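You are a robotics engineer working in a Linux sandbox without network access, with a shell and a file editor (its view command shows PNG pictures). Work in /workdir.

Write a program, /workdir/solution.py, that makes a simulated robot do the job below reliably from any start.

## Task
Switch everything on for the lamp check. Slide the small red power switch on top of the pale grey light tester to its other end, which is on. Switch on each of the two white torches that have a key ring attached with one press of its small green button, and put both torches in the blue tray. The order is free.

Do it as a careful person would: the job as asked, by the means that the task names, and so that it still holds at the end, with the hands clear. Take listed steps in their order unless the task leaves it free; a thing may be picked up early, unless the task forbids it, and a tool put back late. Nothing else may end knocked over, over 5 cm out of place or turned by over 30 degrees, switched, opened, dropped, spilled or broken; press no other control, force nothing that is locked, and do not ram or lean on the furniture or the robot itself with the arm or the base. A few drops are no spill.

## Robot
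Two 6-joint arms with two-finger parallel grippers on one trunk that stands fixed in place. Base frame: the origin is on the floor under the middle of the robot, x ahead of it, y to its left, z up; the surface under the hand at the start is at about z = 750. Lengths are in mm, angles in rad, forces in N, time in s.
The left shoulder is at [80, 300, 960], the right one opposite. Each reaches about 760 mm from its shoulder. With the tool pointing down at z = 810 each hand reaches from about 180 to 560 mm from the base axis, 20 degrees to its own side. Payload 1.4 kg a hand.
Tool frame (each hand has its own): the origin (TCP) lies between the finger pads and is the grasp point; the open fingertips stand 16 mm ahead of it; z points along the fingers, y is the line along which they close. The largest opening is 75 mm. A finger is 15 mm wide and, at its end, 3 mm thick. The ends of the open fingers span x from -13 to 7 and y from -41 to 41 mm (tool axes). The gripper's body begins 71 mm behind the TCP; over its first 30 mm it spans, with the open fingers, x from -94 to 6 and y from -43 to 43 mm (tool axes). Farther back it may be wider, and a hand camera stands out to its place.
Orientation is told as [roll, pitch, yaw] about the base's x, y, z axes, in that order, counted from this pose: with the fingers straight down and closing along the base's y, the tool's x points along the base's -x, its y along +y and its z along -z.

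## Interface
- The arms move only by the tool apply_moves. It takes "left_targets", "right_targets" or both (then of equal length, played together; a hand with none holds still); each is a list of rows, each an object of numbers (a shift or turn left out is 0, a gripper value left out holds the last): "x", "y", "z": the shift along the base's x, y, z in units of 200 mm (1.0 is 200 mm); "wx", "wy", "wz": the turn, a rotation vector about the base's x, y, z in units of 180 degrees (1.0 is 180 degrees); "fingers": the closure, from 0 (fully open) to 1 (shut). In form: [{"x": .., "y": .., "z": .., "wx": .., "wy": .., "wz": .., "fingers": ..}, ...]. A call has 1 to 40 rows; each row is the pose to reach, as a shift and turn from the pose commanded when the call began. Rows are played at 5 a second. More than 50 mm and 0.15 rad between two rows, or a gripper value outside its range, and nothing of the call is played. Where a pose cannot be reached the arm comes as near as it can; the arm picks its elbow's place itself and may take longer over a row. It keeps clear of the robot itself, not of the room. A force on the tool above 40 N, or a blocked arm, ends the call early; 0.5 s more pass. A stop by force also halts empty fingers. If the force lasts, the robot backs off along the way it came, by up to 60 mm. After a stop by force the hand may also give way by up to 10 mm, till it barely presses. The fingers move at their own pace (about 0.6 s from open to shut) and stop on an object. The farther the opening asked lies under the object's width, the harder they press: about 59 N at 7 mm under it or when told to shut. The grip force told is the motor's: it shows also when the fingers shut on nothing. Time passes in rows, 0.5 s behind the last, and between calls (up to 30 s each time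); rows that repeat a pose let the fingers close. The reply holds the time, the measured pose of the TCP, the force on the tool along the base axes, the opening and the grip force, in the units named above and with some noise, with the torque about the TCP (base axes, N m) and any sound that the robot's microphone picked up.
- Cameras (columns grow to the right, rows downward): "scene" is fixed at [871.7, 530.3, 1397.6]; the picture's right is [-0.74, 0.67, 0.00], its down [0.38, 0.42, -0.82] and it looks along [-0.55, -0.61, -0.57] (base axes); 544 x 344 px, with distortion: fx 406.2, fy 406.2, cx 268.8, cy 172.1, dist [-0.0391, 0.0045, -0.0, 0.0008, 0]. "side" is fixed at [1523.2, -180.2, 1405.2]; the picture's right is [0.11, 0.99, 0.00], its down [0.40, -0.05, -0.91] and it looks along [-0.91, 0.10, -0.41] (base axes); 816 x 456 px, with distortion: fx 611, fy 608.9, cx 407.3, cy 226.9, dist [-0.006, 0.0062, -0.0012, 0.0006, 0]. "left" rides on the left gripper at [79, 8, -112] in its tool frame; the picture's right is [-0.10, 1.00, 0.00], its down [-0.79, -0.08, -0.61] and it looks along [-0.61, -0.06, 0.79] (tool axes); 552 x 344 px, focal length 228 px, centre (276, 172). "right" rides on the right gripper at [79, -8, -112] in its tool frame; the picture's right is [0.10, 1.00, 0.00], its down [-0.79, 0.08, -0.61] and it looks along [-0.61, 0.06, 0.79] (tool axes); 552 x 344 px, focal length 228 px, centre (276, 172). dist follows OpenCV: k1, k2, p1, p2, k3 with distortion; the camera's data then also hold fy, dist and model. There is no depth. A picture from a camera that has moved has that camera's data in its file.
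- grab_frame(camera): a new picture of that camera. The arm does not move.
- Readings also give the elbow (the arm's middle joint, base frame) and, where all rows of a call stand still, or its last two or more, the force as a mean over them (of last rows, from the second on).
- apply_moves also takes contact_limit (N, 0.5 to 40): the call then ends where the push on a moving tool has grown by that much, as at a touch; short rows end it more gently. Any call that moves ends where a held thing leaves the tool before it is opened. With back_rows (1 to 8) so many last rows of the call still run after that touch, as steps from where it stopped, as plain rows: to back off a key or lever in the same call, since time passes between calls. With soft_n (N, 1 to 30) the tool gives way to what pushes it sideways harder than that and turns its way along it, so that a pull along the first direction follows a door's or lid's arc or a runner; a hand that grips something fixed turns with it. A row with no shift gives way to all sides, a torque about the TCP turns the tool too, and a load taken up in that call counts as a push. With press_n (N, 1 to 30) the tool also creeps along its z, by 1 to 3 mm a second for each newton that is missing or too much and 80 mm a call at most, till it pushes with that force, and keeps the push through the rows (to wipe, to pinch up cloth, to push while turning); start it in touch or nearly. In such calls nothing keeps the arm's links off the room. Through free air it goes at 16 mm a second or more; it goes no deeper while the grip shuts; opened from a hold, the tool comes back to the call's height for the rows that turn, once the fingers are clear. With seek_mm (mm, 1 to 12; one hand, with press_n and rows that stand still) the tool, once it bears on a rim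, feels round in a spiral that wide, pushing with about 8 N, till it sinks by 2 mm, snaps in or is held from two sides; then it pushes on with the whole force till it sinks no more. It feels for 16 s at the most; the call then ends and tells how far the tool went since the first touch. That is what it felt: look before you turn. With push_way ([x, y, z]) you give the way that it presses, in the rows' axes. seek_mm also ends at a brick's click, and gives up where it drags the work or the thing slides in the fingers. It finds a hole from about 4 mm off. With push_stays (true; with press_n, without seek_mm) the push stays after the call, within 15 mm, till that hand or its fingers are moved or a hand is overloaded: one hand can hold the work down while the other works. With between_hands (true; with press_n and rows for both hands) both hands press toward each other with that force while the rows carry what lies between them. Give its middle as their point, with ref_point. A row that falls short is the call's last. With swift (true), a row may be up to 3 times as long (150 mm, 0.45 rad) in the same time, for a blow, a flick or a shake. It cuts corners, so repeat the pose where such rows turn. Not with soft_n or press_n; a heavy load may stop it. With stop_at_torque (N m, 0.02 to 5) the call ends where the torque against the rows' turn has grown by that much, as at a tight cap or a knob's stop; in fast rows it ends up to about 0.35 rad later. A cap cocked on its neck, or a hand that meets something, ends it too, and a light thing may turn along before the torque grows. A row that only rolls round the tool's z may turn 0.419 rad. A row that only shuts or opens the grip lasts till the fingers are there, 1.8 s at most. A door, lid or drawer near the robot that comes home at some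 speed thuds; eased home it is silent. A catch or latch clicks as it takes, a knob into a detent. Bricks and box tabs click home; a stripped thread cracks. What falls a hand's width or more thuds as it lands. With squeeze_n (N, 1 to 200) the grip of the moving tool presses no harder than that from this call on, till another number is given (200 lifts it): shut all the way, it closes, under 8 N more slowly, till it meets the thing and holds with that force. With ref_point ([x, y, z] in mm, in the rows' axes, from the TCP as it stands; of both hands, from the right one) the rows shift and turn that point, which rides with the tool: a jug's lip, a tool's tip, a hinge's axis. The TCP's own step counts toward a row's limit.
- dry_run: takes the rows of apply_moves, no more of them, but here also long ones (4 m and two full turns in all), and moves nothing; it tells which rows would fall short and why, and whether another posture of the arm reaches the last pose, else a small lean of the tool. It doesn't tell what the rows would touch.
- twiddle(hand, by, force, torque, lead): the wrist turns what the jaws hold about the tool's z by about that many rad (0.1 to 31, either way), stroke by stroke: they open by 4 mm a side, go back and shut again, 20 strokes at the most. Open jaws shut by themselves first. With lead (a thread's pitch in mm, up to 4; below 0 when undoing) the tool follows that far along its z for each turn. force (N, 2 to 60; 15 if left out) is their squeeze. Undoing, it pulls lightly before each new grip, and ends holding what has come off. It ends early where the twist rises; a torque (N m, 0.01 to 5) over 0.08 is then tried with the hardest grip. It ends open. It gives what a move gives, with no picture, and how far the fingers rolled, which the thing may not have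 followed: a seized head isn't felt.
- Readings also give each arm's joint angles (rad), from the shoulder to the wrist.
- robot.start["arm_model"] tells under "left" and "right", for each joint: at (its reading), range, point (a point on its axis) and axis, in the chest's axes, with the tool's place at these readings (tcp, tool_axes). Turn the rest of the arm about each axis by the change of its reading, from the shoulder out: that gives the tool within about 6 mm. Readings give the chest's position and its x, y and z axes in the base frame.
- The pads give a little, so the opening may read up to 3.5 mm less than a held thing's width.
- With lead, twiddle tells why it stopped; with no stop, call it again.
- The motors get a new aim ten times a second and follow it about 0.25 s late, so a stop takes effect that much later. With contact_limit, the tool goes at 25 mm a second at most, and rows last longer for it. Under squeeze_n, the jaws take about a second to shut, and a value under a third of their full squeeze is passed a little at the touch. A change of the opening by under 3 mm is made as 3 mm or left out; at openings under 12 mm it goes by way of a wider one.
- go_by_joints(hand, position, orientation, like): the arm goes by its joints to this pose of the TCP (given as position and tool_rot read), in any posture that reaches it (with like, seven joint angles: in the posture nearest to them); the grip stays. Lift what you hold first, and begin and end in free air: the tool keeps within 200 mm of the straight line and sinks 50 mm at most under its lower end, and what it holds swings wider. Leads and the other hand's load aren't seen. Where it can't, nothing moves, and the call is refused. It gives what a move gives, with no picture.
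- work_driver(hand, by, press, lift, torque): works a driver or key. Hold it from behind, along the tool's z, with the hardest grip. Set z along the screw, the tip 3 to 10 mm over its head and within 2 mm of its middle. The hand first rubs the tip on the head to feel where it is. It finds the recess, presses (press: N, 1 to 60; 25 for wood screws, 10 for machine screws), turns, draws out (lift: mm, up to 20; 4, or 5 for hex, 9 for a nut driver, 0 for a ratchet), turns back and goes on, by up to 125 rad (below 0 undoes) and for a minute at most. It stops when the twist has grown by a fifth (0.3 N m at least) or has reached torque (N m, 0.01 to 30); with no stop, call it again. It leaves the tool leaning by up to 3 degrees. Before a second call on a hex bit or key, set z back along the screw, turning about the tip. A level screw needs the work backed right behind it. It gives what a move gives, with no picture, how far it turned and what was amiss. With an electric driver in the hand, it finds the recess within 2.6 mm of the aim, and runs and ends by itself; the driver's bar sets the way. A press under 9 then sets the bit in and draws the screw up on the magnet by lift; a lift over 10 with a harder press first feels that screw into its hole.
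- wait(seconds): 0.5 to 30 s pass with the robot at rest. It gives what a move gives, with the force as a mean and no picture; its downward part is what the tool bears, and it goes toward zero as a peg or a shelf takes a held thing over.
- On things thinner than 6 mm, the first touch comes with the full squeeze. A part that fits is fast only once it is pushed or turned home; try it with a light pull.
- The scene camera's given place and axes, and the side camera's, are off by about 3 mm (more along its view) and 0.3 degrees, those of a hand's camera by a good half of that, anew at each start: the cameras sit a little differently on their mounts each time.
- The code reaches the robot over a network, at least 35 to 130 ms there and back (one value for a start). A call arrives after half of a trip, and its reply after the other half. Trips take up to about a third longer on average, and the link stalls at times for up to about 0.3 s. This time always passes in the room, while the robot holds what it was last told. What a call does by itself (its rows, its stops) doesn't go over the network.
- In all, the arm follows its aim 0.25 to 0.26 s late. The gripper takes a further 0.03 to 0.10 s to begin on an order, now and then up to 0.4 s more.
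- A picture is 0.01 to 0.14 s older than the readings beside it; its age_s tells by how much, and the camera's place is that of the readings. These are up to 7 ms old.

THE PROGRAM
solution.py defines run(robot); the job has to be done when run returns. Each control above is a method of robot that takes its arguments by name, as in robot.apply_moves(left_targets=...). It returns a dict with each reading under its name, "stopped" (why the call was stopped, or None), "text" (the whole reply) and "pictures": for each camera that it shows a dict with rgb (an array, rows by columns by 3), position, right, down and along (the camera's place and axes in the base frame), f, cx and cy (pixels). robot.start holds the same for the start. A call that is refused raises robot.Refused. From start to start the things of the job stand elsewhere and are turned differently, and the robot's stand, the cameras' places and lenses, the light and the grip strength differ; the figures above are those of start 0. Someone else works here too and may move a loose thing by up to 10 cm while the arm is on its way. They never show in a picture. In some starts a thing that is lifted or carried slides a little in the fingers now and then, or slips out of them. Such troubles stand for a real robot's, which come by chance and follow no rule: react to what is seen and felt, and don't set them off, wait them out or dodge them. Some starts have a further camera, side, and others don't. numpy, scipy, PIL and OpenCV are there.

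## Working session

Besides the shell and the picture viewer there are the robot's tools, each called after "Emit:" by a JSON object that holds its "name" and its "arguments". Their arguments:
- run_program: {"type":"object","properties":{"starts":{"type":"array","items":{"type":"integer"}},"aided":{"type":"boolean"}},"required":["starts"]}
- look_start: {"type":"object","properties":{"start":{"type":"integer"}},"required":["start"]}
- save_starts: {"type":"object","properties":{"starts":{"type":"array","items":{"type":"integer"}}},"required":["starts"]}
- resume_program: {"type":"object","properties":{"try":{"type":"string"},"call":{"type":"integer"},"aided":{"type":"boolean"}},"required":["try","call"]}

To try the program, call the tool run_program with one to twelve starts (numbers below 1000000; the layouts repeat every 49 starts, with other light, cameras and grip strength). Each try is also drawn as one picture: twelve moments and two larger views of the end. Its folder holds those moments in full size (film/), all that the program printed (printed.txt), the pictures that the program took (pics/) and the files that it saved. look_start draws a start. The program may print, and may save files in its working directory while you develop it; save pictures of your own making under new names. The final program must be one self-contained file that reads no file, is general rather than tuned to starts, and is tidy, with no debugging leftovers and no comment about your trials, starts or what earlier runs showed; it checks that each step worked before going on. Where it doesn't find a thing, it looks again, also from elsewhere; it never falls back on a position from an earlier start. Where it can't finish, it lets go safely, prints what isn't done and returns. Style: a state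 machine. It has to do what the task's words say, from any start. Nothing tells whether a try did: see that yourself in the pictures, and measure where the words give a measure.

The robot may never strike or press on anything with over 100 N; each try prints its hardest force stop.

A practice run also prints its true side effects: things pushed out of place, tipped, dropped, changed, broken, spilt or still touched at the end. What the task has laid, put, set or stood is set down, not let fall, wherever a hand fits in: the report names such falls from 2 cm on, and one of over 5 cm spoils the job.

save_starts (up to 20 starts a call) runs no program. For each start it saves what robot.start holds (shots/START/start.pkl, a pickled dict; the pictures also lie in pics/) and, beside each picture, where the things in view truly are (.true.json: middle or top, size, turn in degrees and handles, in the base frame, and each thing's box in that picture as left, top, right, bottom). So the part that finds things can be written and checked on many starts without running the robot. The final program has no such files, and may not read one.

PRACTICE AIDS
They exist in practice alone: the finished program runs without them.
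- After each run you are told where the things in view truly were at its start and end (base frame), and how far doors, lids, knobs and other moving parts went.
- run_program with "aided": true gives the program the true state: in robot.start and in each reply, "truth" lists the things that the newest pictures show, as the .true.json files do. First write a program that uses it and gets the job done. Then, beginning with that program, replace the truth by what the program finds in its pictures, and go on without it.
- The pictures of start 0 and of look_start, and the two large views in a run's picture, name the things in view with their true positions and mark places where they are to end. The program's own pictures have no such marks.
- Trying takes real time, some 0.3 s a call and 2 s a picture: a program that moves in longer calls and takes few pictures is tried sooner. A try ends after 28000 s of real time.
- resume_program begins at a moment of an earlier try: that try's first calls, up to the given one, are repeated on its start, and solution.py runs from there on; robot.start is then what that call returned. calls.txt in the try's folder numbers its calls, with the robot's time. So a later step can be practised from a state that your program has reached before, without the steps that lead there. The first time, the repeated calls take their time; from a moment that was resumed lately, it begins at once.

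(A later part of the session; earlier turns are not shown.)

```bash
cd /workdir; ls; ls runs | tail -5; cat runs/014_start8/dbg.txt | head -150
```

```text
dev
mk.sh
old
pics
runs
shots
solution.py
src
start0
tools
v
013_start23
013_start27
013_start3
013_start8
014_start8
chart scene 2 (array([-3. ,  2.1,  0.4]), array([-0.1 ,  0.18,  0.01]))
chart side 2 (array([-4.7,  0.9, -1.6]), array([-0.11,  0.07, -0.07]))
[0] survey
    [(array([439.4, 300.6, 750. ]), -1.3), (array([ 443.1, -114.6,  750. ]), 174.8), (array([386.1,  81.5, 750. ]), 64.4), (array([519.4, 100.9, 750. ]), -102.9)] [False, False]
[33] choose
[33] slide
   tester [439.5 299.2 750. ] -0.2 0.97 (array([498.6, 270.4, 812. ]), 2.2, 0.69) True 16
   tester [438.9 299.2 750. ] -0.3 0.89 (array([498.6, 270.4, 812. ]), 2.8, 0.71) True 21
   tester [438.7 299.2 750. ] -0.3 0.69 (array([493.4, 270.5, 812. ]), -2.2, 0.72) True 26
   miss [4.7 0.2 0.2] [ 0.1 -0.   0.2]
   tester [438.4 299.2 750. ] -0.3 0.78 (array([493.5, 270.6, 812. ]), -1.7, 0.65) True 33
   miss [ 0.3 -0.4  0.9] [-0.1  0.1 -0.1]
   tester [438.4 299.3 750. ] -0.3 0.79 (array([498.6, 270.3, 812. ]), 3.3, 0.68) True 33
   push 0.0 [0. 0. 0.] lead -0.1 [0.4, -0.8, -0.2]
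   push 0.2 [ 0.   0.2 -0.2] lead 2.7 [-6.0, 1.7, -0.8]
   push 0.4 [ 0.   0.2 -0.3] lead 5.5 [-6.5, 1.4, -0.2]
   push 0.6 [ 0.   0.2 -0.3] lead 8.3 [-7.3, 0.7, 0.1]
   push 0.6 [ 0.   0.1 -0.5] lead 11.3 [-6.8, 0.6, 0.5]
   push 0.9 [ 0.   1.  -0.6] lead 14.0 [-12.5, 0.7, 0.5]
   push 1.1 [ 0.   0.1 -0.5] lead 16.8 [-8.7, 0.8, 0.0]
   push 1.3 [-0.  -0.2 -0.6] lead 19.6 [-7.4, 0.8, 0.4]
   push 1.6 [ 0.   0.  -0.7] lead 22.3 [-9.2, 1.2, 0.4]
   push 1.8 [ 0.   0.6 -1. ] lead 25.1 [-10.1, 0.7, 0.3]
   push 3.2 [ 0.   0.2 -0.9] lead 26.7 [-9.4, 1.1, 0.7]
   push 7.5 [-0.  -0.4 -0.8] lead 25.4 [-8.7, 0.6, -0.6]
   push 9.1 [ 0.   0.2 -0.8] lead 26.8 [-15.1, 0.5, -0.7]
   tester [444.7 298.  750. ] 0.1 0.93 (array([506.1, 269.5, 812. ]), 4.4, 0.71) True 52
[87] choose
[87] slide
   tester [444.8 298.  750. ] 0.0 0.97 (array([505.9, 269.5, 812. ]), 4.1, 0.67) True 54
   tester [444.3 297.7 750. ] 0.2 0.87 (array([506. , 269.4, 812. ]), 4.6, 0.71) True 58
   tester [443.4 297.8 750. ] 0.1 0.72 (array([500.8, 269.4, 812. ]), 0.3, 0.65) True 65
   miss [ 6.1 -0.1  0. ] [ 0.  -0.2  0.2]
   tester [443.8 297.9 750. ] 0.0 0.7 (array([500.9, 269.5, 812. ]), 0.1, 0.68) True 72
   miss [-0.6 -0.1  0.1] [-0.   0.2  0.1]
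   tester [443.8 297.9 750. ] -0.0 0.72 (array([500.9, 269.6, 812. ]), 0.1, 0.67) True 72
   push 0.0 [0. 0. 0.] lead 0.1 [0.1, -0.1, 1.0]
   push -0.0 [ 0.   0.1 -0.2] lead 3.1 [-5.9, 0.8, 0.2]
   push 0.2 [ 0.   0.2 -0.3] lead 5.9 [-6.1, 0.5, 0.6]
   push 0.4 [ 0.   0.2 -0.4] lead 8.7 [-6.7, 1.2, -0.4]
   push 0.6 [ 0.   0.6 -0.5] lead 11.5 [-7.9, 0.2, -0.2]
   push 0.6 [ 0.   0.4 -0.5] lead 14.5 [-7.9, 1.0, 0.0]
   push 0.8 [ 0.   0.  -0.7] lead 17.3 [-9.2, 1.3, -0.4]
   push 1.0 [-0.  -0.1 -0.7] lead 20.1 [-9.2, 0.7, -0.2]
   push 1.5 [ 0.   0.4 -0.7] lead 22.6 [-9.9, 1.5, -0.3]
   push 2.4 [ 0.   0.5 -0.5] lead 24.7 [-10.7, 0.4, 0.0]
   push 3.6 [-0.  -0.2 -0.9] lead 26.5 [-9.6, 0.5, -0.6]
   push 6.3 [-0.  -0.4 -0.7] lead 26.8 [-9.1, 0.4, -1.7]
   push 10.4 [-0.  -0.2 -0.7] lead 25.7 [-8.6, 0.9, -0.8]
   push 14.0 [-0.  -0.2 -0.2] lead 25.1 [-2.0, 0.3, -0.2]
   tester [453.4 295.6 750. ] 0.8 0.9 (array([518.2, 267.8, 812. ]), 7.4, 0.68) True 92
[137] choose
[137] slide
   tester [453.5 295.5 750. ] 0.8 0.97 (array([518.2, 267.9, 812. ]), 7.3, 0.65) True 94
   tester [452.9 295.3 750. ] 1.0 0.84 (array([518.2, 267.9, 812. ]), 7.8, 0.65) True 99
   tester [451.9 295.4 750. ] 0.9 0.75 (array([513.2, 268. , 812. ]), 3.9, 0.7) True 106
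   miss [ 6.9 -1.2  1.9] [-0.1 -0.1  0. ]
   tester [451.8 295.4 750. ] 0.9 0.7 (array([518.1, 267.7, 812. ]), 8.9, 0.63) True 112
   miss [-5.   0.2  0.5] [ 0.1 -0.1 -0. ]
   tester [451.9 295.2 750. ] 1.0 0.71 (array([513.1, 268.1, 812. ]), 3.7, 0.73) True 117
   miss [ 4.7 -0.7  0.5] [ 0.1  0.  -0.1]
   tester [451.8 295.5 750. ] 0.9 0.7 (array([512.9, 268.2, 812. ]), 3.7, 0.66) True 124
   miss [ 0.6 -0.4 -0.1] [0. 0. 0.]
   tester [451.7 295.4 750. ] 1.0 0.72 (array([512.8, 268.1, 812. ]), 3.6, 0.66) True 124
   push 0.0 [0. 0. 0.] lead -0.1 [1.1, 0.0, 0.2]
   push -0.1 [ 0.  -0.1 -0.2] lead 3.0 [-8.7, 0.9, 0.0]
   push 0.0 [ 0.   0.  -0.2] lead 5.9 [-7.3, 1.6, -0.4]
   push 0.3 [-0.   0.5 -0.3] lead 8.6 [-6.7, 0.7, 0.0]
   push 0.3 [-0.   0.4 -0.3] lead 11.6 [-7.8, 0.5, -0.2]
   push 0.6 [-0.   0.6 -0.5] lead 14.3 [-8.6, 0.4, 0.2]
   push 0.8 [-0.   0.3 -0.6] lead 17.1 [-9.0, 0.6, 0.0]
   push 1.2 [-0.   0.7 -0.5] lead 19.7 [-9.9, 0.6, -0.5]
   push 1.5 [-0.   0.5 -0.6] lead 22.4 [-10.3, -0.2, 0.7]
   push 1.9 [-0.   0.2 -0.7] lead 25.0 [-10.6, 0.5, 0.3]
   push 3.0 [ 0.  -0.  -0.6] lead 26.9 [-10.7, 0.4, -0.1]
   push 5.3 [ 0.  -0.3 -0.7] lead 27.6 [-10.2, 1.5, 0.2]
   push 8.3 [ 0.  -0.  -0.6] lead 27.6 [-10.0, 0.9, -0.6]
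   push 13.8 [ 0.  -0.1 -0.3] lead 25.1 [-9.2, 1.0, -0.7]
   tester [461.9 293.7 750. ] 1.2 0.91 (array([530.4, 266.6, 812. ]), 10.9, 0.63) True 144
[201] choose
   plan press right [ 8.  0. 15.] ease 0.23
   sight [385.7  82.1 750. ] 63.9 fit 0.96 contrast 0.82 ring 0.47 slot 0.4 glow 1.1 True 147
[209] press
   sight [385.7  82.  750. ] 63.9 fit 0.95 contrast 0.74 ring 0.98 slot 0.32 glow 0.9 True 152
   sight [385.7  82.2 750. ] 64.0 fit 0.86 contrast 0.52 ring 0.94 slot 0.24 glow 1.14 True 159
   miss [-2.5 -0.4 -2.2] [-0.2  0.3 -0.4]
   sight [385.6  82.  750. ] 64.0 fit 0.88 contrast 0.53 ring 0.99 slot 0.26 glow 1.17 True 166
   miss [-1.2  0.1 -2.5] [-0.2 -0.  -0. ]
   sight [385.6  82.1 750. ] 64.0 fit 0.9 contrast 0.57 ring 0.93 slot 0.25 glow 1.13 True 173
   miss [0.5 0.3 0.7] [0.1 0.  0.1]
   >> 174 apply_moves ['heard: click']
   pressed 28.8 7.4
   sight [384.4  81.8 750. ] 62.1 fit 0.87 contrast 0.56 ring 0.9 slot 0.24 glow 2.69 True 176
[246] choose
Traceback (most recent call last):
  File "solution.py", line 1401, in run
    Job(r).run()
    ~~~~~~~~~~^^
  File "solution.py", line 1125, in run
    state = state()
  File "solution.py", line 1238, in choose
    step = plan()
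  File "solution.py", line 1080, in grasp
    totals = [score + self.destination(arm, hold)[0] for score, arm, hold in options]
                      ~~~~~~~~~~~~~~~~^^^^^^^^^^^
  File "solution.py", line 1067, in destination
    choices = [(self.stations, self.station_bonus)] + [(self.slots, self.slot_bonus)] * self.torch.lit
                                                      ~~~~~~~~~~~~~~~~~~~~~~~~~~~~~~~~^~~~~~~~~~~~~~~~
TypeError: can't multiply sequence by non-int of type 'numpy.bool'
```

```bash
cd /workdir; wc -l src/*.py dev/main.py; cat src/80_job.py; cat dev/main.py
```

```text
  194 src/10_core.py
  115 src/20_bench.py
   77 src/30_hand.py
  265 src/40_things.py
  124 src/50_terrain.py
  182 src/60_arm.py
  126 src/70_plan.py
  297 src/80_job.py
   28 dev/main.py
 1408 total
# ---------------------------------------------------------------- the job

# Places to look from, for the left hand and mirrored for the right: x, y, z, yaw and pitch in degrees.
LOOKOUTS = [[(375, 120, 915, -15, 4), (505, 130, 910, -15, 14)],
            [(340, 260, 900, 0, 0), (480, 290, 915, 0, 12), (450, 60, 900, -35, 12)],
            [(330, 60, 900, -60, 5), (440, 190, 900, 35, 8), (560, 120, 880, -20, 22)]]
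TORCH_SQUEEZE, SLIDER_SQUEEZE = 22, 30
# Opening and squeeze for the first press and for further ones if that did not switch.
PRESS_STROKES = [(27.8, 6), (27.3, 6.5), (26.8, 7.5), (26.0, 9)]
MOST_TROUBLES, MOST_STATES = 10, 200


def glow(arm, view):
    """How much a lit torch between the fingers brightens their inner faces; about 1 for an unlit one."""
    light, view = view.rgb.astype(np.float32).mean(2), view.placed(arm.mount.c, arm.mount.R)

    def brightness(x, z):
        patch = plane_grid(x - 3, z - 3, 7, 7, 1, arm.opening() / 2)[..., [0, 2, 1]]
        return sum(np.median(sample(light, view.project(patch * [1, sign, 1]))) for sign in (-1, 1))

    return brightness(1, -14) / max(brightness(-22, -28), 1)


class Job:
    """A state machine: each state is a method that does one step, checks it and returns the next state."""

    def __init__(self, robot):
        self.robot, self.bench = robot, BenchMap()
        self.arms = [Arm(robot, hand, self.bench) for hand in SIDE]
        self.fixed = chart_bench(robot, self.arms, self.bench)
        self.scene = Scene([self.bench.locate(arm.view_of(robot.start["pictures"][arm.hand])) for arm in self.arms]
                           + list(self.fixed.values()), self.bench)
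        self.arm = self.torch = self.hold = self.lifted_at = None
        self.switched = self.confirmed = False
        self.troubles, self.pushes = [], 0

    def run(self):
        state = self.survey
        for _ in range(MOST_STATES):
            try:
                print(f'[{max(a.reply["time"] for a in self.arms):.0f}]', state.__name__) #DEV
                state = state()
            except (Trouble, self.robot.Refused) as trouble:
                print("Trouble:", trouble)
                self.troubles.append(trouble)
                state = self.recover if len(self.troubles) <= 2 * MOST_TROUBLES else None
            if state is None:
                break
        print("Not done: " + "; ".join(self.undone()) if self.undone() else "Done.")

    def undone(self):
        torches = self.scene.torches
        counts = (("not found", 2 - len(torches)), ("not switched on", sum(not torch.lit for torch in torches)),
                  ("not in the tray", sum(not in_tray(torch.pose, self.scene.tray) for torch in torches)))
        return ["the tester is not switched on"] * (not self.switched) + \
            [f"{count} of the torches {fault}" for fault, count in counts if count]

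    # ------------------------------------------------------------ helpers

    def go(self, arm, p, R):
        """Takes an empty hand to a pose, or above it, after the other one has left the work area."""
        if arm is not self.arm:
            self.park()
        self.arm = arm
        arm.travel(p, R, self.scene.terrain(), gripper_points(FULL_OPENING), 40)
        if arm.opening() < FULL_OPENING - 2:
            arm.grip(FULL_OPENING)

    def park(self):
        if self.arm:
            self.go(self.arm, *self.arm.home)
        self.arm = None

    def back_off(self, distance=30):
        p, R = self.arm.pose()
        self.arm.line(p - distance * R[:, 2], R, step=8)

    def sight(self, torch, view, search=0):
        """Updates a torch's pose from a picture."""
        pose = torch.pose.track([view])
        if search and (pose.fit < 0.8 or pose.contrast(view)[0] < 0.4):
            pose = max([pose] + pose.shape.match(view, torch.pose.p, search), key=lambda t: t.fit * t.contrast(view)[0])
        print('   sight', pose.p.round(1), round(math.degrees(wrap(pose.yaw)), 1), 'fit', round(pose.fit, 2), 'contrast', round(pose.contrast(view)[0], 2), 'ring', round(ring_evidence(pose, view), 2), 'slot', round(slot_evidence(pose, view), 2), 'glow', round(glow(self.arm, view), 2), view.located, len(self.robot.log) - 1) #DEV
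        if pose.fit < 0.5 or pose.contrast(view)[0] < 0.2:
            raise Trouble("the torch is not where it was")
        torch.pose = pose

    def align(self, target, refresh, tolerance):
        """Brings the hand down into its hold on a thing, which `refresh` finds anew in each picture."""
        arm, hold = self.arm, self.hold
        p, R = hold.on(target)
        arm.line(p - 28 * R[:, 2], R, opening=hold.opening, squeeze_n=200)
        arm.settle(p - 28 * R[:, 2], R, 2.0, 2)
        target = refresh(arm.look())
        if norm(hold.on(target)[0] - p) > 4:
            p, R = hold.on(target)
            arm.settle(p - 28 * R[:, 2], R, 2.0, 2)
        for _ in range(5):
            arm.settle(*hold.on(target))
            view = arm.look()
            target = refresh(view)
            miss = target.local(arm.pose()[0]) - hold.p
            print('   miss', miss.round(1), np.degrees(to_rotvec(arm.pose()[1] @ hold.on(target)[1].T)).round(1)) #DEV
            if (np.abs(miss) < tolerance).all() and norm(to_rotvec(arm.pose()[1] @ hold.on(target)[1].T)) < 0.08:
                return view
        raise Trouble("the hand did not get into its place")

    def refresh_torch(self, view):
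        self.sight(self.torch, view)
        return self.torch.pose

    # ------------------------------------------------------------ states

    def survey(self):
        """Looks over the bench, from further places if something is missing."""
        views, known = [], self.scene.torches
        for lookouts in LOOKOUTS:
            for arm in sorted(self.arms, key=lambda arm: arm is not self.arm):
                side = SIDE[arm.hand]
                poses = [(np.array([x, y * side, z], float), tool_axes(rad(yaw * side), rad(pitch)))
                         for x, y, z, yaw, pitch in lookouts]
                for p, R in poses + self.tray_lookout(arm):
                    self.go(arm, p, R)
                    views.append(arm.look())
            self.park()
            views = [view for view in views if view.located]
            fixed = [View(self.robot.grab_frame(camera=name)["pictures"][name]).placed(view.c, view.R)
                     for name, view in self.fixed.items()]
            self.scene = Scene(views + fixed, self.bench)
            self.robot.note('survey', views + fixed) #DEV
            if self.scene.tester and self.scene.tray and len(self.scene.torches) == 2:
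                break
        self.scene.inherit(known)
        print('   ', [(t.p.round(1), round(math.degrees(wrap(t.yaw)), 1)) for t in [self.scene.tester, self.scene.tray] + [t.pose for t in self.scene.torches] if t], [t.lit for t in self.scene.torches]) #DEV
        self.confirmed = True
        return self.choose

    def tray_lookout(self, arm):
        """A pose that looks down into the tray, if it is on this arm's side."""
        tray = self.scene.tray
        if tray is None or (tray.p[1] > 0) != (arm.hand == "left"):
            return []
        way = tray.p - shoulder(arm.hand)
        yaw = math.atan2(way[1], way[0])
        return [(tray.p - 30 * heading(yaw) + 150 * UP, tool_axes(yaw, rad(6)))]

    def choose(self):
        if not self.switched and self.scene.tester and self.pushes < 6:
            return self.slide
        waiting = [torch for torch in self.scene.torches if not (torch.lit and in_tray(torch.pose, self.scene.tray))]
        waiting.sort(key=lambda torch: (not torch.lit, torch is not self.torch, norm(torch.pose.p[:2])))
        for torch in waiting:
            planner = TorchPlanner(self.scene, self.arms, torch)
            for plan, state in ((planner.press, self.press), (planner.grasp, self.pick)):
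                step = plan()
                if step:
                    self.torch, self.confirmed = torch, False
                    return self.approach(*step, state)
        return self.finish if self.confirmed else self.survey

    def approach(self, arm, hold, state):
        """Hovers over the torch and checks that it lies as the plan assumed."""
        torch, expected, self.hold = self.torch, self.torch.pose, hold
        p, R = hold.on(expected)
        print('   plan', state.__name__, arm.hand, Rotation.from_matrix(hold.R @ TOOL_DOWN).as_euler('ZXY', degrees=True).round() * [1, 1, -1], 'ease', arm.ease(p, R).round(2)) #DEV
        self.go(arm, p - 28 * R[:, 2] + 30 * UP, R)
        view = arm.look()
        self.sight(torch, view, search=30)
        if slot_evidence(torch.pose, view) * torch.side < -0.1:
            torch.turn_over()
            return self.choose
        moved = norm(torch.pose.p - expected.p) > 6 or abs(wrap(torch.pose.yaw - expected.yaw)) > 0.15
        return self.choose if moved or arm.ease(*hold.on(torch.pose)) < 0 else state

    def slide(self):
        """Pinches the tester's switch and pushes it to its far end."""
        scene = self.scene
        self.pushes += 1
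        self.confirmed = False
        options = Planner(scene, self.arms, scene.tester).ranked(
            SLIDER_GRASPS, np.r_[scene.tester.place(SLIDER_OFF + [SLIDER_TRAVEL / 2, 0, 0]), scene.tester.yaw])
        if not options:
            raise Trouble("the tester's switch is out of reach")
        _, arm, self.hold = options[0]

        def refresh(view):
            tester = scene.tester.track([view])
            slider = tester.fit > 0.35 and find_slider(tester, view)
            print('   tester', tester.p.round(1), round(math.degrees(tester.yaw), 1), round(tester.fit, 2), slider and (slider.p.round(1), round(slider.travel, 1), round(slider.fit, 2)), view.located, len(self.robot.log) - 1) #DEV
            if not slider:
                raise Trouble("the tester is not where it was")
            scene.tester = tester
            return slider

        p, R = self.hold.on(Thing(SLIDER, scene.tester.place(SLIDER_OFF), scene.tester.yaw))
        self.go(arm, p + HOVER * UP, R)
        slider = refresh(arm.look())
        if slider.travel < SLIDER_TRAVEL - 1 or self.pushes == 1:
            slider = refresh(self.align(slider, refresh, [2.5, 4, 1.6]))
            arm.grip(0, SLIDER_SQUEEZE, hold=6)
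            if not 6 < arm.opening() < 15:
                raise Trouble("the fingers missed the tester's switch")
            arm.push(heading(slider.yaw), SLIDER_TRAVEL - max(slider.travel, 0) + 1 + self.pushes, 25 + 8 * self.pushes)
            arm.grip(self.hold.opening)
            self.back_off()
            self.go(arm, p + HOVER * UP, R)
            slider = refresh(arm.look())
        self.switched = slider.travel > SLIDER_TRAVEL - 1
        return self.choose

    def press(self):
        """Presses the torch's button once and checks by its glow that it is lit."""
        arm, torch = self.arm, self.torch
        before = glow(arm, self.align(torch.pose, self.refresh_torch, [1.9, 2.0, 2.0]))
        torch.lit = before > 2.3
        if not torch.lit:
            arm.grip(*PRESS_STROKES[min(torch.misses, len(PRESS_STROKES) - 1)], hold=8)
            print('   pressed', arm.opening(), arm.reply[arm.hand + '_finger_force']) #DEV
            arm.grip(self.hold.opening, hold=4)
            view = arm.look()
            torch.lit = glow(arm, view) > 1.4 * before
            torch.misses += not torch.lit
            self.sight(torch, view, search=15)
        self.back_off()
        if torch.misses > 6:
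            raise Trouble("the torch does not light")
        return self.choose

    def pick(self):
        arm, torch = self.arm, self.torch
        self.align(torch.pose, self.refresh_torch, [3.5, 4.0, 2.0])
        arm.grip(0, TORCH_SQUEEZE, hold=6)
        print('   gripped', arm.opening(), arm.reply[arm.hand + '_finger_force']) #DEV
        if not 24 < arm.opening() < self.hold.opening - 4:
            raise Trouble("the fingers did not close on the torch")
        held = torch.pose.track([arm.look()])
        torch.pose = held if held.fit > 0.5 else torch.pose
        p, R = self.lifted_at = arm.pose()
        self.hold = Holds(torch.pose.local(p), rot_z(-torch.pose.yaw) @ R, self.hold.opening, 0.0)
        return self.carry

    def carry(self):
        """Carries the torch low over the bench to its next spot and checks that this is still free."""
        arm, torch, scene = self.arm, self.torch, self.scene
        score, spot = TorchPlanner(scene, self.arms, torch).destination(arm, self.hold)
        if score <= NO_WAY:
            raise Trouble("there is no place for the torch")
        print('   to', spot[:3].round(1), round(math.degrees(wrap(spot[3]))), round(score, 2)) #DEV
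        self.spot = Thing(torch.pose.shape, spot[:3], spot[3])
        self.move_load(*self.hold.on(self.spot))
        view = arm.look()
        if in_tray(self.spot, scene.tray):
            tray = scene.tray.track([view], (12, 6, 3))
            print('   tray', tray.p.round(1), round(math.degrees(wrap(tray.yaw)), 1), round(tray.fit, 2), tray.contrast(view), view.located, len(self.robot.log) - 1) #DEV
        return self.set_down

    def move_load(self, p, R):
        arm, hold = self.arm, self.hold
        load = (self.torch.pose.shape.coarse.reshape(-1, 3) - hold.p) @ hold.R
        arm.travel(p, R, self.scene.terrain(self.torch), np.vstack([gripper_points(32), load]), 14, step=20, low=True)
        if arm.opening() < 20:
            raise Trouble("the torch slipped out")

    def lower_and_release(self, p, R):
        arm = self.arm
        arm.settle(np.r_[p[:2], arm.pose()[0][2]], R, 2.0, 2)
        arm.line(p + 8 * UP, R, step=8)
        arm.settle(p - UP, R, 1.5, 2)
        arm.grip(self.hold.opening, hold=4)
        self.lifted_at = None

    def set_down(self):
        self.lower_and_release(*self.hold.on(self.spot))
        self.torch.pose = self.spot
        self.sight(self.torch, self.arm.look(), search=20)
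        self.back_off(25)
        return self.choose

    def recover(self):
        """Gets the hand clear, with a torch still in it laid back first."""
        arm, lifted_at, self.lifted_at = self.arm, self.lifted_at, None
        if arm:
            if lifted_at and arm.opening() > 20:
                self.move_load(*lifted_at)
                self.lower_and_release(*lifted_at)
            elif lifted_at:
                self.torch.pose.p[:2] = arm.pose()[0][:2]
            arm.grip(max(arm.opening(), 50))
            arm.rise(40)
        return self.survey if len(self.troubles) < MOST_TROUBLES else self.finish

    def finish(self):
        self.park()


def run(robot):
    Job(robot).run()

import pickle,sys,traceback
np.set_printoptions(suppress=True,linewidth=170,legacy='1.25')
class Logged:
    def __init__(s,r): s.r=r; s.start=r.start; s.Refused=r.Refused; s.log=[('start',{},r.start)]; s.notes=[]
    def note(s,n,vs): s.notes.append((n,len(s.log)-1,[{k:x for k,x in v.__dict__.items() if k!='features'} for v in vs]))
    def __getattr__(s,n):
        def f(**k):
            o=getattr(s.r,n)(**k); s.log.append((n,k,o))
            x=[l for l in o.get('text','').split('\n') if not l.startswith(('time','left_','right_','chest','taken','left joints allow','right joints allow'))]
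            if x: print('   >>',len(s.log)-1,n,x)
            return o
        return f
_look=Arm.look
def look(self):
    v=_look(self); self.robot.note(self.hand,[v]); self.robot.notes[-1][2][0].update(opening=self.opening(),tool=self.pose(),mount=self.mount.c); return v
Arm.look=look
def run(robot):
    r=Logged(robot); so=sys.stdout; sys.stdout=open('dbg.txt','w')
    try:
        Job(r).run()
    except Exception:
        traceback.print_exc(file=sys.stdout); traceback.print_exc(file=so,limit=-2)
    finally:
        sys.stdout.close(); sys.stdout=so
        pickle.dump(r.notes,open('notes.pkl','wb'))
        pickle.dump([(n,k,{a:b for a,b in o.items() if a!='pictures'}) for n,k,o in r.log],open('log.pkl','wb'))
        print(*[l.strip()[:150] for l in open('dbg.txt') if l.startswith(('Trouble','Not done','Done'))],sep='\n')
```

```bash
cd /workdir; cat src/10_core.py src/20_bench.py src/30_hand.py
```

```text
import copy
import math

import cv2
import numpy as np
from scipy.ndimage import maximum_filter1d
from scipy.optimize import least_squares
from scipy.spatial.transform import Rotation

# ---------------------------------------------------------------- geometry (mm, rad)

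BENCH_Z = 750.0
UP = np.array([0.0, 0.0, 1.0])
TOOL_DOWN = np.diag([-1.0, 1.0, -1.0])
SIDE = {"left": 1, "right": -1}
rad = math.radians


def euler(order, *angles):
    """Rotation matrices from angles, which may be arrays."""
    angles = np.stack(np.broadcast_arrays(*angles), -1)
    matrices = Rotation.from_euler(order, angles.reshape(-1, len(order))).as_matrix()
    return matrices.reshape(angles.shape[:-1] + (3, 3))


def rot_z(a):
    return euler("z", a)


def tool_axes(yaw, pitch=0.0, roll=0.0):
    """Fingers down, camera behind; pitch leans the fingers forward, roll to the left."""
    return euler("ZXY", yaw, roll, -pitch) @ TOOL_DOWN


def to_rotvec(R):
    return Rotation.from_matrix(R).as_rotvec()


def from_rotvec(v):
    return Rotation.from_rotvec(v).as_matrix()


def turned(R, v):
    return (R @ np.asarray(v, float)[..., None])[..., 0]


def norm(v):
    return np.linalg.norm(v, axis=-1)


def dot(a, b):
    return (a * b).sum(-1)


def wrap(a):
    return (a + math.pi) % (2 * math.pi) - math.pi


def heading(a):
    return np.stack([np.cos(a), np.sin(a), np.zeros_like(a)], -1)


def combinations(*values):
    """One flat array per list of values, which together run through all their combinations."""
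    return [a.ravel() for a in np.meshgrid(*values, indexing="ij")]


def polyline(corners, spacing):
    corners = np.asarray(corners, float)
    pieces = [np.linspace(a, b, math.ceil(norm(b - a) / spacing), endpoint=False)
              for a, b in zip(corners, corners[1:])]
    return np.vstack(pieces + [corners[-1:]])


def plane_grid(x0, y0, rows, cols, step, z):
    xs, ys = np.meshgrid(x0 + step * np.arange(rows), y0 + step * np.arange(cols), indexing="ij")
    return np.stack([xs, ys, np.full_like(xs, z, float)], -1)


def blur(a, sigma):
    return cv2.GaussianBlur(np.asarray(a, np.float32), (0, 0), sigma)


def grow(mask, pixels):
    disc = cv2.getStructuringElement(cv2.MORPH_ELLIPSE, (2 * pixels + 1,) * 2)
    return cv2.dilate(mask.astype(np.uint8), disc) > 0


def sample(image, uv):
    """Values of an image at an array (a, b, 2) of pixel positions."""
    uv = uv.astype(np.float32)
    return cv2.remap(image, uv[..., 0], uv[..., 1], cv2.INTER_LINEAR)


# ---------------------------------------------------------------- arm kinematics

UPPER_ARM, FOREARM, ELBOW_BEND, WRIST, HAND, HAND_OFFSET = 264.0, 252.3, 0.240, 73.9, 166.5, 44.0
JOINT_LOW = np.array([-1.9, -0.5, 0.55, -1.3, -1.25, -1.88])
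JOINT_HIGH = np.array([1.9, 1.85, 2.75, 1.36, 1.25, 1.88])


def shoulder(hand):
    return np.array([60.0, 300.0 * SIDE[hand], 960.0])


def inverse(hand, p, R):
    """Joint angles for tool poses; for one out of reach, those of the nearest pose."""
    w = p - HAND * R[..., 2] - HAND_OFFSET * R[..., 0] - shoulder(hand)
    azimuth = np.arctan2(w[..., 1], w[..., 0])
    out, across = heading(azimuth), heading(azimuth + math.pi / 2)
    pitch = np.arctan2(dot(R[..., 2], out), R[..., 2, 2]) % (2 * math.pi)
    r, z = dot(w, out) - 20 - WRIST * np.sin(pitch), w[..., 2] - WRIST * np.cos(pitch)
    c = np.clip((r * r + z * z - UPPER_ARM ** 2 - FOREARM ** 2) / (2 * UPPER_ARM * FOREARM), -1, 0.97)
    elbow = np.arccos(c)
    lift = np.arctan2(r, z) - np.arctan2(FOREARM * np.sin(elbow), UPPER_ARM + FOREARM * c)
    lean = np.arcsin(np.clip(dot(R[..., 2], across), -1, 1))
    roll = np.arctan2(dot(R[..., 0], across), dot(R[..., 1], across))
    return np.stack([azimuth, lift, elbow + ELBOW_BEND, pitch - lift - elbow - ELBOW_BEND, lean, roll], -1)


def forward(hand, q):
    azimuth, lift, elbow, wrist, lean, roll = np.moveaxis(q, -1, 0)
    links = (UPPER_ARM, lift), (FOREARM, lift + elbow - ELBOW_BEND), (WRIST, lift + elbow + wrist)
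    r, z = 20 + sum(n * np.sin(a) for n, a in links), sum(n * np.cos(a) for n, a in links)
    R = euler("ZYX", azimuth, lift + elbow + wrist, -lean) @ rot_z(roll)
    p = shoulder(hand) + r[..., None] * heading(azimuth) + z[..., None] * UP
    return p + HAND * R[..., 2] + HAND_OFFSET * R[..., 0], R


def joint_margin(hand, p, R):
    """How far poses are inside the joint ranges (rad); negative outside."""
    q = inverse(hand, p, R)
    return np.minimum(q - JOINT_LOW, JOINT_HIGH - q).min(-1)


# ---------------------------------------------------------------- cameras

class View:
    """A picture with its camera; `hidden` marks the pixels that the own gripper covers."""

    def __init__(self, picture):
        self.rgb = np.asarray(picture["rgb"])
        self.c = np.array(picture["position"], float)
        axes = np.array([picture["right"], picture["down"], picture["along"]], float).T
        self.R = Rotation.from_matrix(axes).as_matrix()
        self.f = np.array([picture["f"], picture.get("fy", picture["f"])], float)
        self.centre = np.array([picture["cx"], picture["cy"]], float) - 0.5
        self.dist = np.array(picture.get("dist", [0.0] * 5), float)
        self.hidden = np.zeros(self.rgb.shape[:2], bool)
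        self.features = {}

    def feature(self, colour):
        if colour not in self.features:
            self.features[colour] = blur(colour(self), 0.6)
        return self.features[colour]

    def placed(self, c, R):
        view = copy.copy(self)
        view.c, view.R = c, R
        return view

    def project(self, points):
        q = (np.asarray(points, float) - self.c) @ self.R
        depth = np.maximum(q[..., 2], 1.0)
        x, y = q[..., 0] / depth, q[..., 1] / depth
        if self.dist.any():
            k1, k2, p1, p2, k3 = self.dist
            r = np.minimum(x * x + y * y, 2.0)
            x, y = x * k + 2 * p1 * x * y + p2 * (r + 2 * x * x), y * k + p1 * (r + 2 * y * y) + 2 * p2 * x * y
        return np.stack([x, y], -1) * self.f + self.centre

    def on_plane(self, uv, z):
        """The points at height z that these pixels show."""
        n = (np.asarray(uv, float) - self.centre) / self.f
        if self.dist.any():
            n = cv2.undistortPoints(n.reshape(-1, 1, 2), np.eye(3), self.dist).reshape(n.shape)
        ray = np.concatenate([n, np.ones(n.shape[:-1] + (1,))], -1) @ self.R.T
        return self.c + ray * ((z - self.c[2]) / np.minimum(ray[..., 2:], -1e-3))

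    def shows(self, uv, border=1):
        """Whether pixels lie in the picture and clear of the gripper."""
        rows, cols = self.hidden.shape
        u, v = uv[..., 0], uv[..., 1]
        inside = (u >= border) & (u <= cols - 1 - border) & (v >= border) & (v <= rows - 1 - border)
        return inside & ~self.hidden[np.clip(v, 0, rows - 1).round().astype(int),
                                     np.clip(u, 0, cols - 1).round().astype(int)]

    def pixel_size(self, points):
        """Millimetres of a level surface per pixel at these points."""
        d = np.asarray(points, float) - self.c
        return np.sqrt(np.maximum(d @ self.R[:, 2], 1) ** 3 / np.maximum(-d[..., 2], 1)) / self.f[0]


# ---------------------------------------------------------------- camera pose from the bench's print

class BenchMap:
    """A top view of the print on the bench, built from the pictures of this run.

    The joint readings place a hand camera only roughly; matching its picture with
    this map gives its true pose.
    """

    STEP = 1.5

    def __init__(self):
        self.grid = plane_grid(60, -660, 540, 880, self.STEP, BENCH_Z)
        self.total = np.zeros(self.grid.shape[:2], np.float32)
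        self.weight = np.zeros_like(self.total)

    def _window(self, view):
        """The part of the map that a view can show sharply."""
        reach = 2.2 * (view.c[2] - BENCH_Z)
        middle = view.c[:2] + 0.6 * reach * view.R[:2, 2]
        lo = np.maximum((middle - reach - self.grid[0, 0, :2]) / self.STEP, 0).astype(int)
        hi = np.maximum((middle + reach - self.grid[0, 0, :2]) / self.STEP, 1).astype(int)
        return slice(lo[0], hi[0]), slice(lo[1], hi[1])

    def _flatten(self, view, grid):
        """The print's contrast on the grid, and where it is seen."""
        rgb = blur(view.rgb, 0.5)
        r, g, b = np.moveaxis(rgb, -1, 0)
        things = (rgb.min(2) > 165) | (b > 1.6 * r + 15) | (g > 1.2 * np.maximum(r, b) + 5) | (r > 2 * g + 10)
        uv = view.project(grid)
        ray = grid - view.c
        seen = view.shows(uv) & (sample(grow(things, 2).astype(np.float32), uv) < 0.01)
        seen &= -ray[..., 2] > 0.33 * np.linalg.norm(ray, axis=-1)
        ink = sample((r - b) / (rgb.mean(2) + 40), uv)
        wide = 15 / self.STEP
        return (ink - blur(ink * seen, wide) / (blur(seen, wide) + 1e-3)) * seen, seen

    def add(self, view):
        window = self._window(view)
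        ink, seen = self._flatten(view, self.grid[window])
        weight = seen / (view.pixel_size(self.grid[window]) ** 2 + 2)
        # Things off the bench's plane would blur the map: a view counts where it agrees with it.
        old, new = blur(self.total[window] / (self.weight[window] + 1e-6), 1.5), blur(ink, 1.5)
        agreement = blur(old * new, 8) / np.sqrt(blur(old * old, 8) * blur(new * new, 8) + 1e-8)
        weight *= np.where(self.weight[window] > 0, np.clip(agreement / 0.4 - 1, 0.15, 1) ** 2, 1)
        self.total[window] += weight * ink
        self.weight[window] += weight

    def _matches(self, view, half, radius, sigma):
        """Pairs of bench points: where the view puts a patch, and where the map has it."""
        window = self._window(view)
        grid, known = self.grid[window], self.weight[window] > 0
        ink, seen = self._flatten(view, grid)
        ink = blur(ink, sigma / self.STEP)
        reference = blur(self.total[window] / (self.weight[window] + 1e-6), sigma / self.STEP)
        h, r = int(half / self.STEP), math.ceil(radius / self.STEP)
        offsets = np.arange(-h, h)
        here, there = [], []
        for i in range(h + r, ink.shape[0] - h - r, h):
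            for j in range(h + r, ink.shape[1] - h - r, h):
                box = slice(i - h, i + h), slice(j - h, j + h)
                patch = ink[box]
                if seen[box].mean() < 0.65 or known[box].mean() < 0.6 or patch.std() < 0.008:
                    continue
                fit = cv2.matchTemplate(reference[i - h - r:i + h + r, j - h - r:j + h + r], patch,
                                        cv2.TM_CCOEFF_NORMED)
                _, best, _, (b, a) = cv2.minMaxLoc(fit)
                if best < 0.5 or min(a, b) == 0 or max(a, b) == 2 * r:
                    continue
                shift = [k - r + 0.5 * (lo - hi) / (lo + hi - 2 * best - 1e-9)
                         for k, lo, hi in ((a, fit[a - 1, b], fit[a + 1, b]), (b, fit[a, b - 1], fit[a, b + 1]))]
                energy = patch * patch / (patch * patch).sum()
                middle = grid[i, j] + self.STEP * np.array([energy.sum(1) @ offsets, energy.sum(0) @ offsets, 0])
                here.append(middle)
                there.append(middle + self.STEP * np.array(shift + [0]))
        return np.array(here), np.array(there)

    def locate(self, view, spread=(8.0, 0.06), search=36):
        """The view at its true pose, or None. spread: the given pose's error (mm, rad)."""
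        start, x = view, np.zeros(6)
        scale = np.repeat(spread, 3)
        rng = np.random.default_rng(0)

        def pose(x):
            return start.c + x[:3] * scale[:3], from_rotvec(x[3:] * scale[3:]) @ start.R

        for half, radius, sigma, tolerance in ((36, search, 3.0, 4.0), (27, 9, 2.0, 2.0), (21, 4, 1.5, 1.5)):
            here, there = self._matches(view, half, radius, sigma)
            if len(here) < 8:
                return None
            rays = (here - view.c) @ view.R
            size = np.maximum(view.pixel_size(here), 1)[:, None] ** 0.5

            def misses(x):
                c, R = pose(x)
                d = rays @ R.T
                return (c + d * ((BENCH_Z - c[2]) / np.minimum(d[:, 2:], -1)) - there)[:, :2] / size

            if radius == search:
                e0 = misses(x)
                J = np.stack([(misses(x + 0.1 * e) - e0) / 0.1 for e in np.eye(6)], -1)
                picks = rng.integers(len(here), size=(400, 4))
                A, y = J[picks].reshape(400, 8, 6), e0[picks].reshape(400, 8, 1)
                trials = -np.linalg.solve(A.swapaxes(1, 2) @ A + np.eye(6), A.swapaxes(1, 2) @ y)[..., 0]
                errors = np.linalg.norm(e0 + np.einsum("nij,tj->tni", J, trials), axis=-1)
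                x = trials[np.argmax((errors < tolerance).sum(1) - 0.1 * (trials ** 2).sum(1))]
            x = least_squares(lambda x: np.r_[misses(x).ravel(), 0.3 * x], x, loss="cauchy",
                              f_scale=tolerance / 2).x
            view = start.placed(*pose(x))
        good = np.linalg.norm(misses(x), axis=1) < 1.0
        if good.sum() < max(15, 0.45 * len(good)) or np.linalg.eigvalsh(np.cov(here[good, :2].T))[0] < 20 ** 2:
            return None
        return view


# ---------------------------------------------------------------- the gripper in its own camera

FULL_OPENING = 75.0
# Edges of a finger as the hand camera sees them: tool x, distance outward from the pad, tool z.
FINGER_INNER = np.array([[4.4, -0.1, 14.7], [-5.1, 0.0, 15.0], [-12.6, 0.3, 7.7], [-20.1, 0.5, -0.3],
                         [-27.1, 0.8, -9.6], [-33.1, 1.2, -16.3]])
FINGER_OUTER = np.array([[5.4, 4.0, 11.7], [4.4, 5.5, 7.7], [3.9, 6.8, 2.7], [3.9, 7.7, -2.3],
                         [5.2, 7.8, -9.0], [7.4, 9.4, -19.9], [7.9, 12.0, -27.3], [8.5, 15.7, -37.8]])
FINGER_ROOT = np.array([[9.0, 24.0, -55.0], [9.0, 0.0, -55.0], [-50.0, 2.0, -45.0], [-50.0, 24.0, -55.0]])


def finger(edge, sign, opening):
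    return (edge + [0, opening / 2, 0]) * [1, sign, 1]


class Mount:
    """Where a hand's camera sits in the tool frame, refined from the fingers' outline."""

    SHIFTS = np.arange(-12, 12.01, 0.25)

    def __init__(self, hand):
        s = SIDE[hand]
        self.nominal = np.array([79.0, 8.0 * s, -112.0])
        self.c = self.nominal
        axes = [[-0.0975 * s, 0.9952, 0], [-0.7869, -0.077 * s, -0.6122], [-0.6093, -0.0597 * s, 0.7907]]
        self.R = Rotation.from_matrix(np.array(axes).T).as_matrix()
        self.evidence = []

    def learn(self, view):
        """Takes in a picture with the fingers fully open."""
        view = view.placed(self.nominal, self.R)
        points, normals = [], []
        for sign in (-1, 1):
            for edge, outward in ((FINGER_INNER, -sign), (FINGER_OUTER, sign)):
                corners = finger(edge, sign, FULL_OPENING)
                for a, b in zip(corners, corners[1:]):
                    du, dv = view.project(b) - view.project(a)
                    points += [a + (b - a) * t for t in (0.125, 0.375, 0.625, 0.875)]
                    normals += [np.array([dv, -du]) * np.sign(dv) * outward / math.hypot(du, dv)] * 4
        points, normals = np.array(points), np.array(normals)
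        uv = view.project(points)
        colours = sample(blur(np.sqrt(view.rgb.astype(np.float32)), 0.7),
                         uv[:, None] + normals[:, None] * self.SHIFTS[:, None])
        step = np.linalg.norm(np.roll(colours, -3, 1) - np.roll(colours, 3, 1), axis=2)
        step[:, :3] = step[:, -3:] = 0
        edge = np.maximum(step - np.maximum.reduce([np.roll(step, k, 1) for k in (12, 16, 20)]), 0)
        self.evidence.append(edge / (edge.max(1, keepdims=True) + 0.5))
        edge, rows = np.mean(self.evidence, 0), np.arange(len(points))
        J = np.stack([((view.placed(self.nominal + e, self.R).project(points) - uv) * normals).sum(1)
                      for e in np.eye(3)])
        best = np.zeros(3)
        for span, pitch in ((5.0, 0.5), (0.8, 0.1)):
            line = np.arange(-span, span + 0.01, pitch)
            trials = best + np.stack(np.meshgrid(line, line, line), -1).reshape(-1, 3)
            k = np.clip((trials @ J - self.SHIFTS[0]) / 0.25, 0, len(self.SHIFTS) - 1.01)
            i = k.astype(int)
            score = (edge[rows, i] * (i + 1 - k) + edge[rows, i + 1] * (k - i)).mean(1)
            best = trials[np.argmax(score - 0.0005 * (trials ** 2).sum(1))]
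        self.c = self.nominal + best

    def view(self, picture, p, R, opening):
        """The picture as taken from the tool pose (p, R)."""
        view = View(picture).placed(self.c, self.R)
        hidden = np.zeros(view.hidden.shape, np.uint8)
        for sign in (-1, 1):
            corners = view.project(finger(np.vstack([FINGER_INNER, FINGER_OUTER, FINGER_ROOT]), sign, opening))
            cv2.fillConvexPoly(hidden, cv2.convexHull(corners.round().astype(np.int32)), 1)
        body = [[x, y, z] for x, z in ((5, -58), (-40, -100)) for y in (-opening / 2 - 24, opening / 2 + 24)]
        cv2.fillConvexPoly(hidden, cv2.convexHull(view.project(body).round().astype(np.int32)), 1)
        view.hidden = grow(hidden, 2)
        return view.placed(p + R @ self.c, R @ self.R)

    def tool_pose(self, view):
        R = view.R @ self.R.T
        return view.c - R @ self.c, R
```

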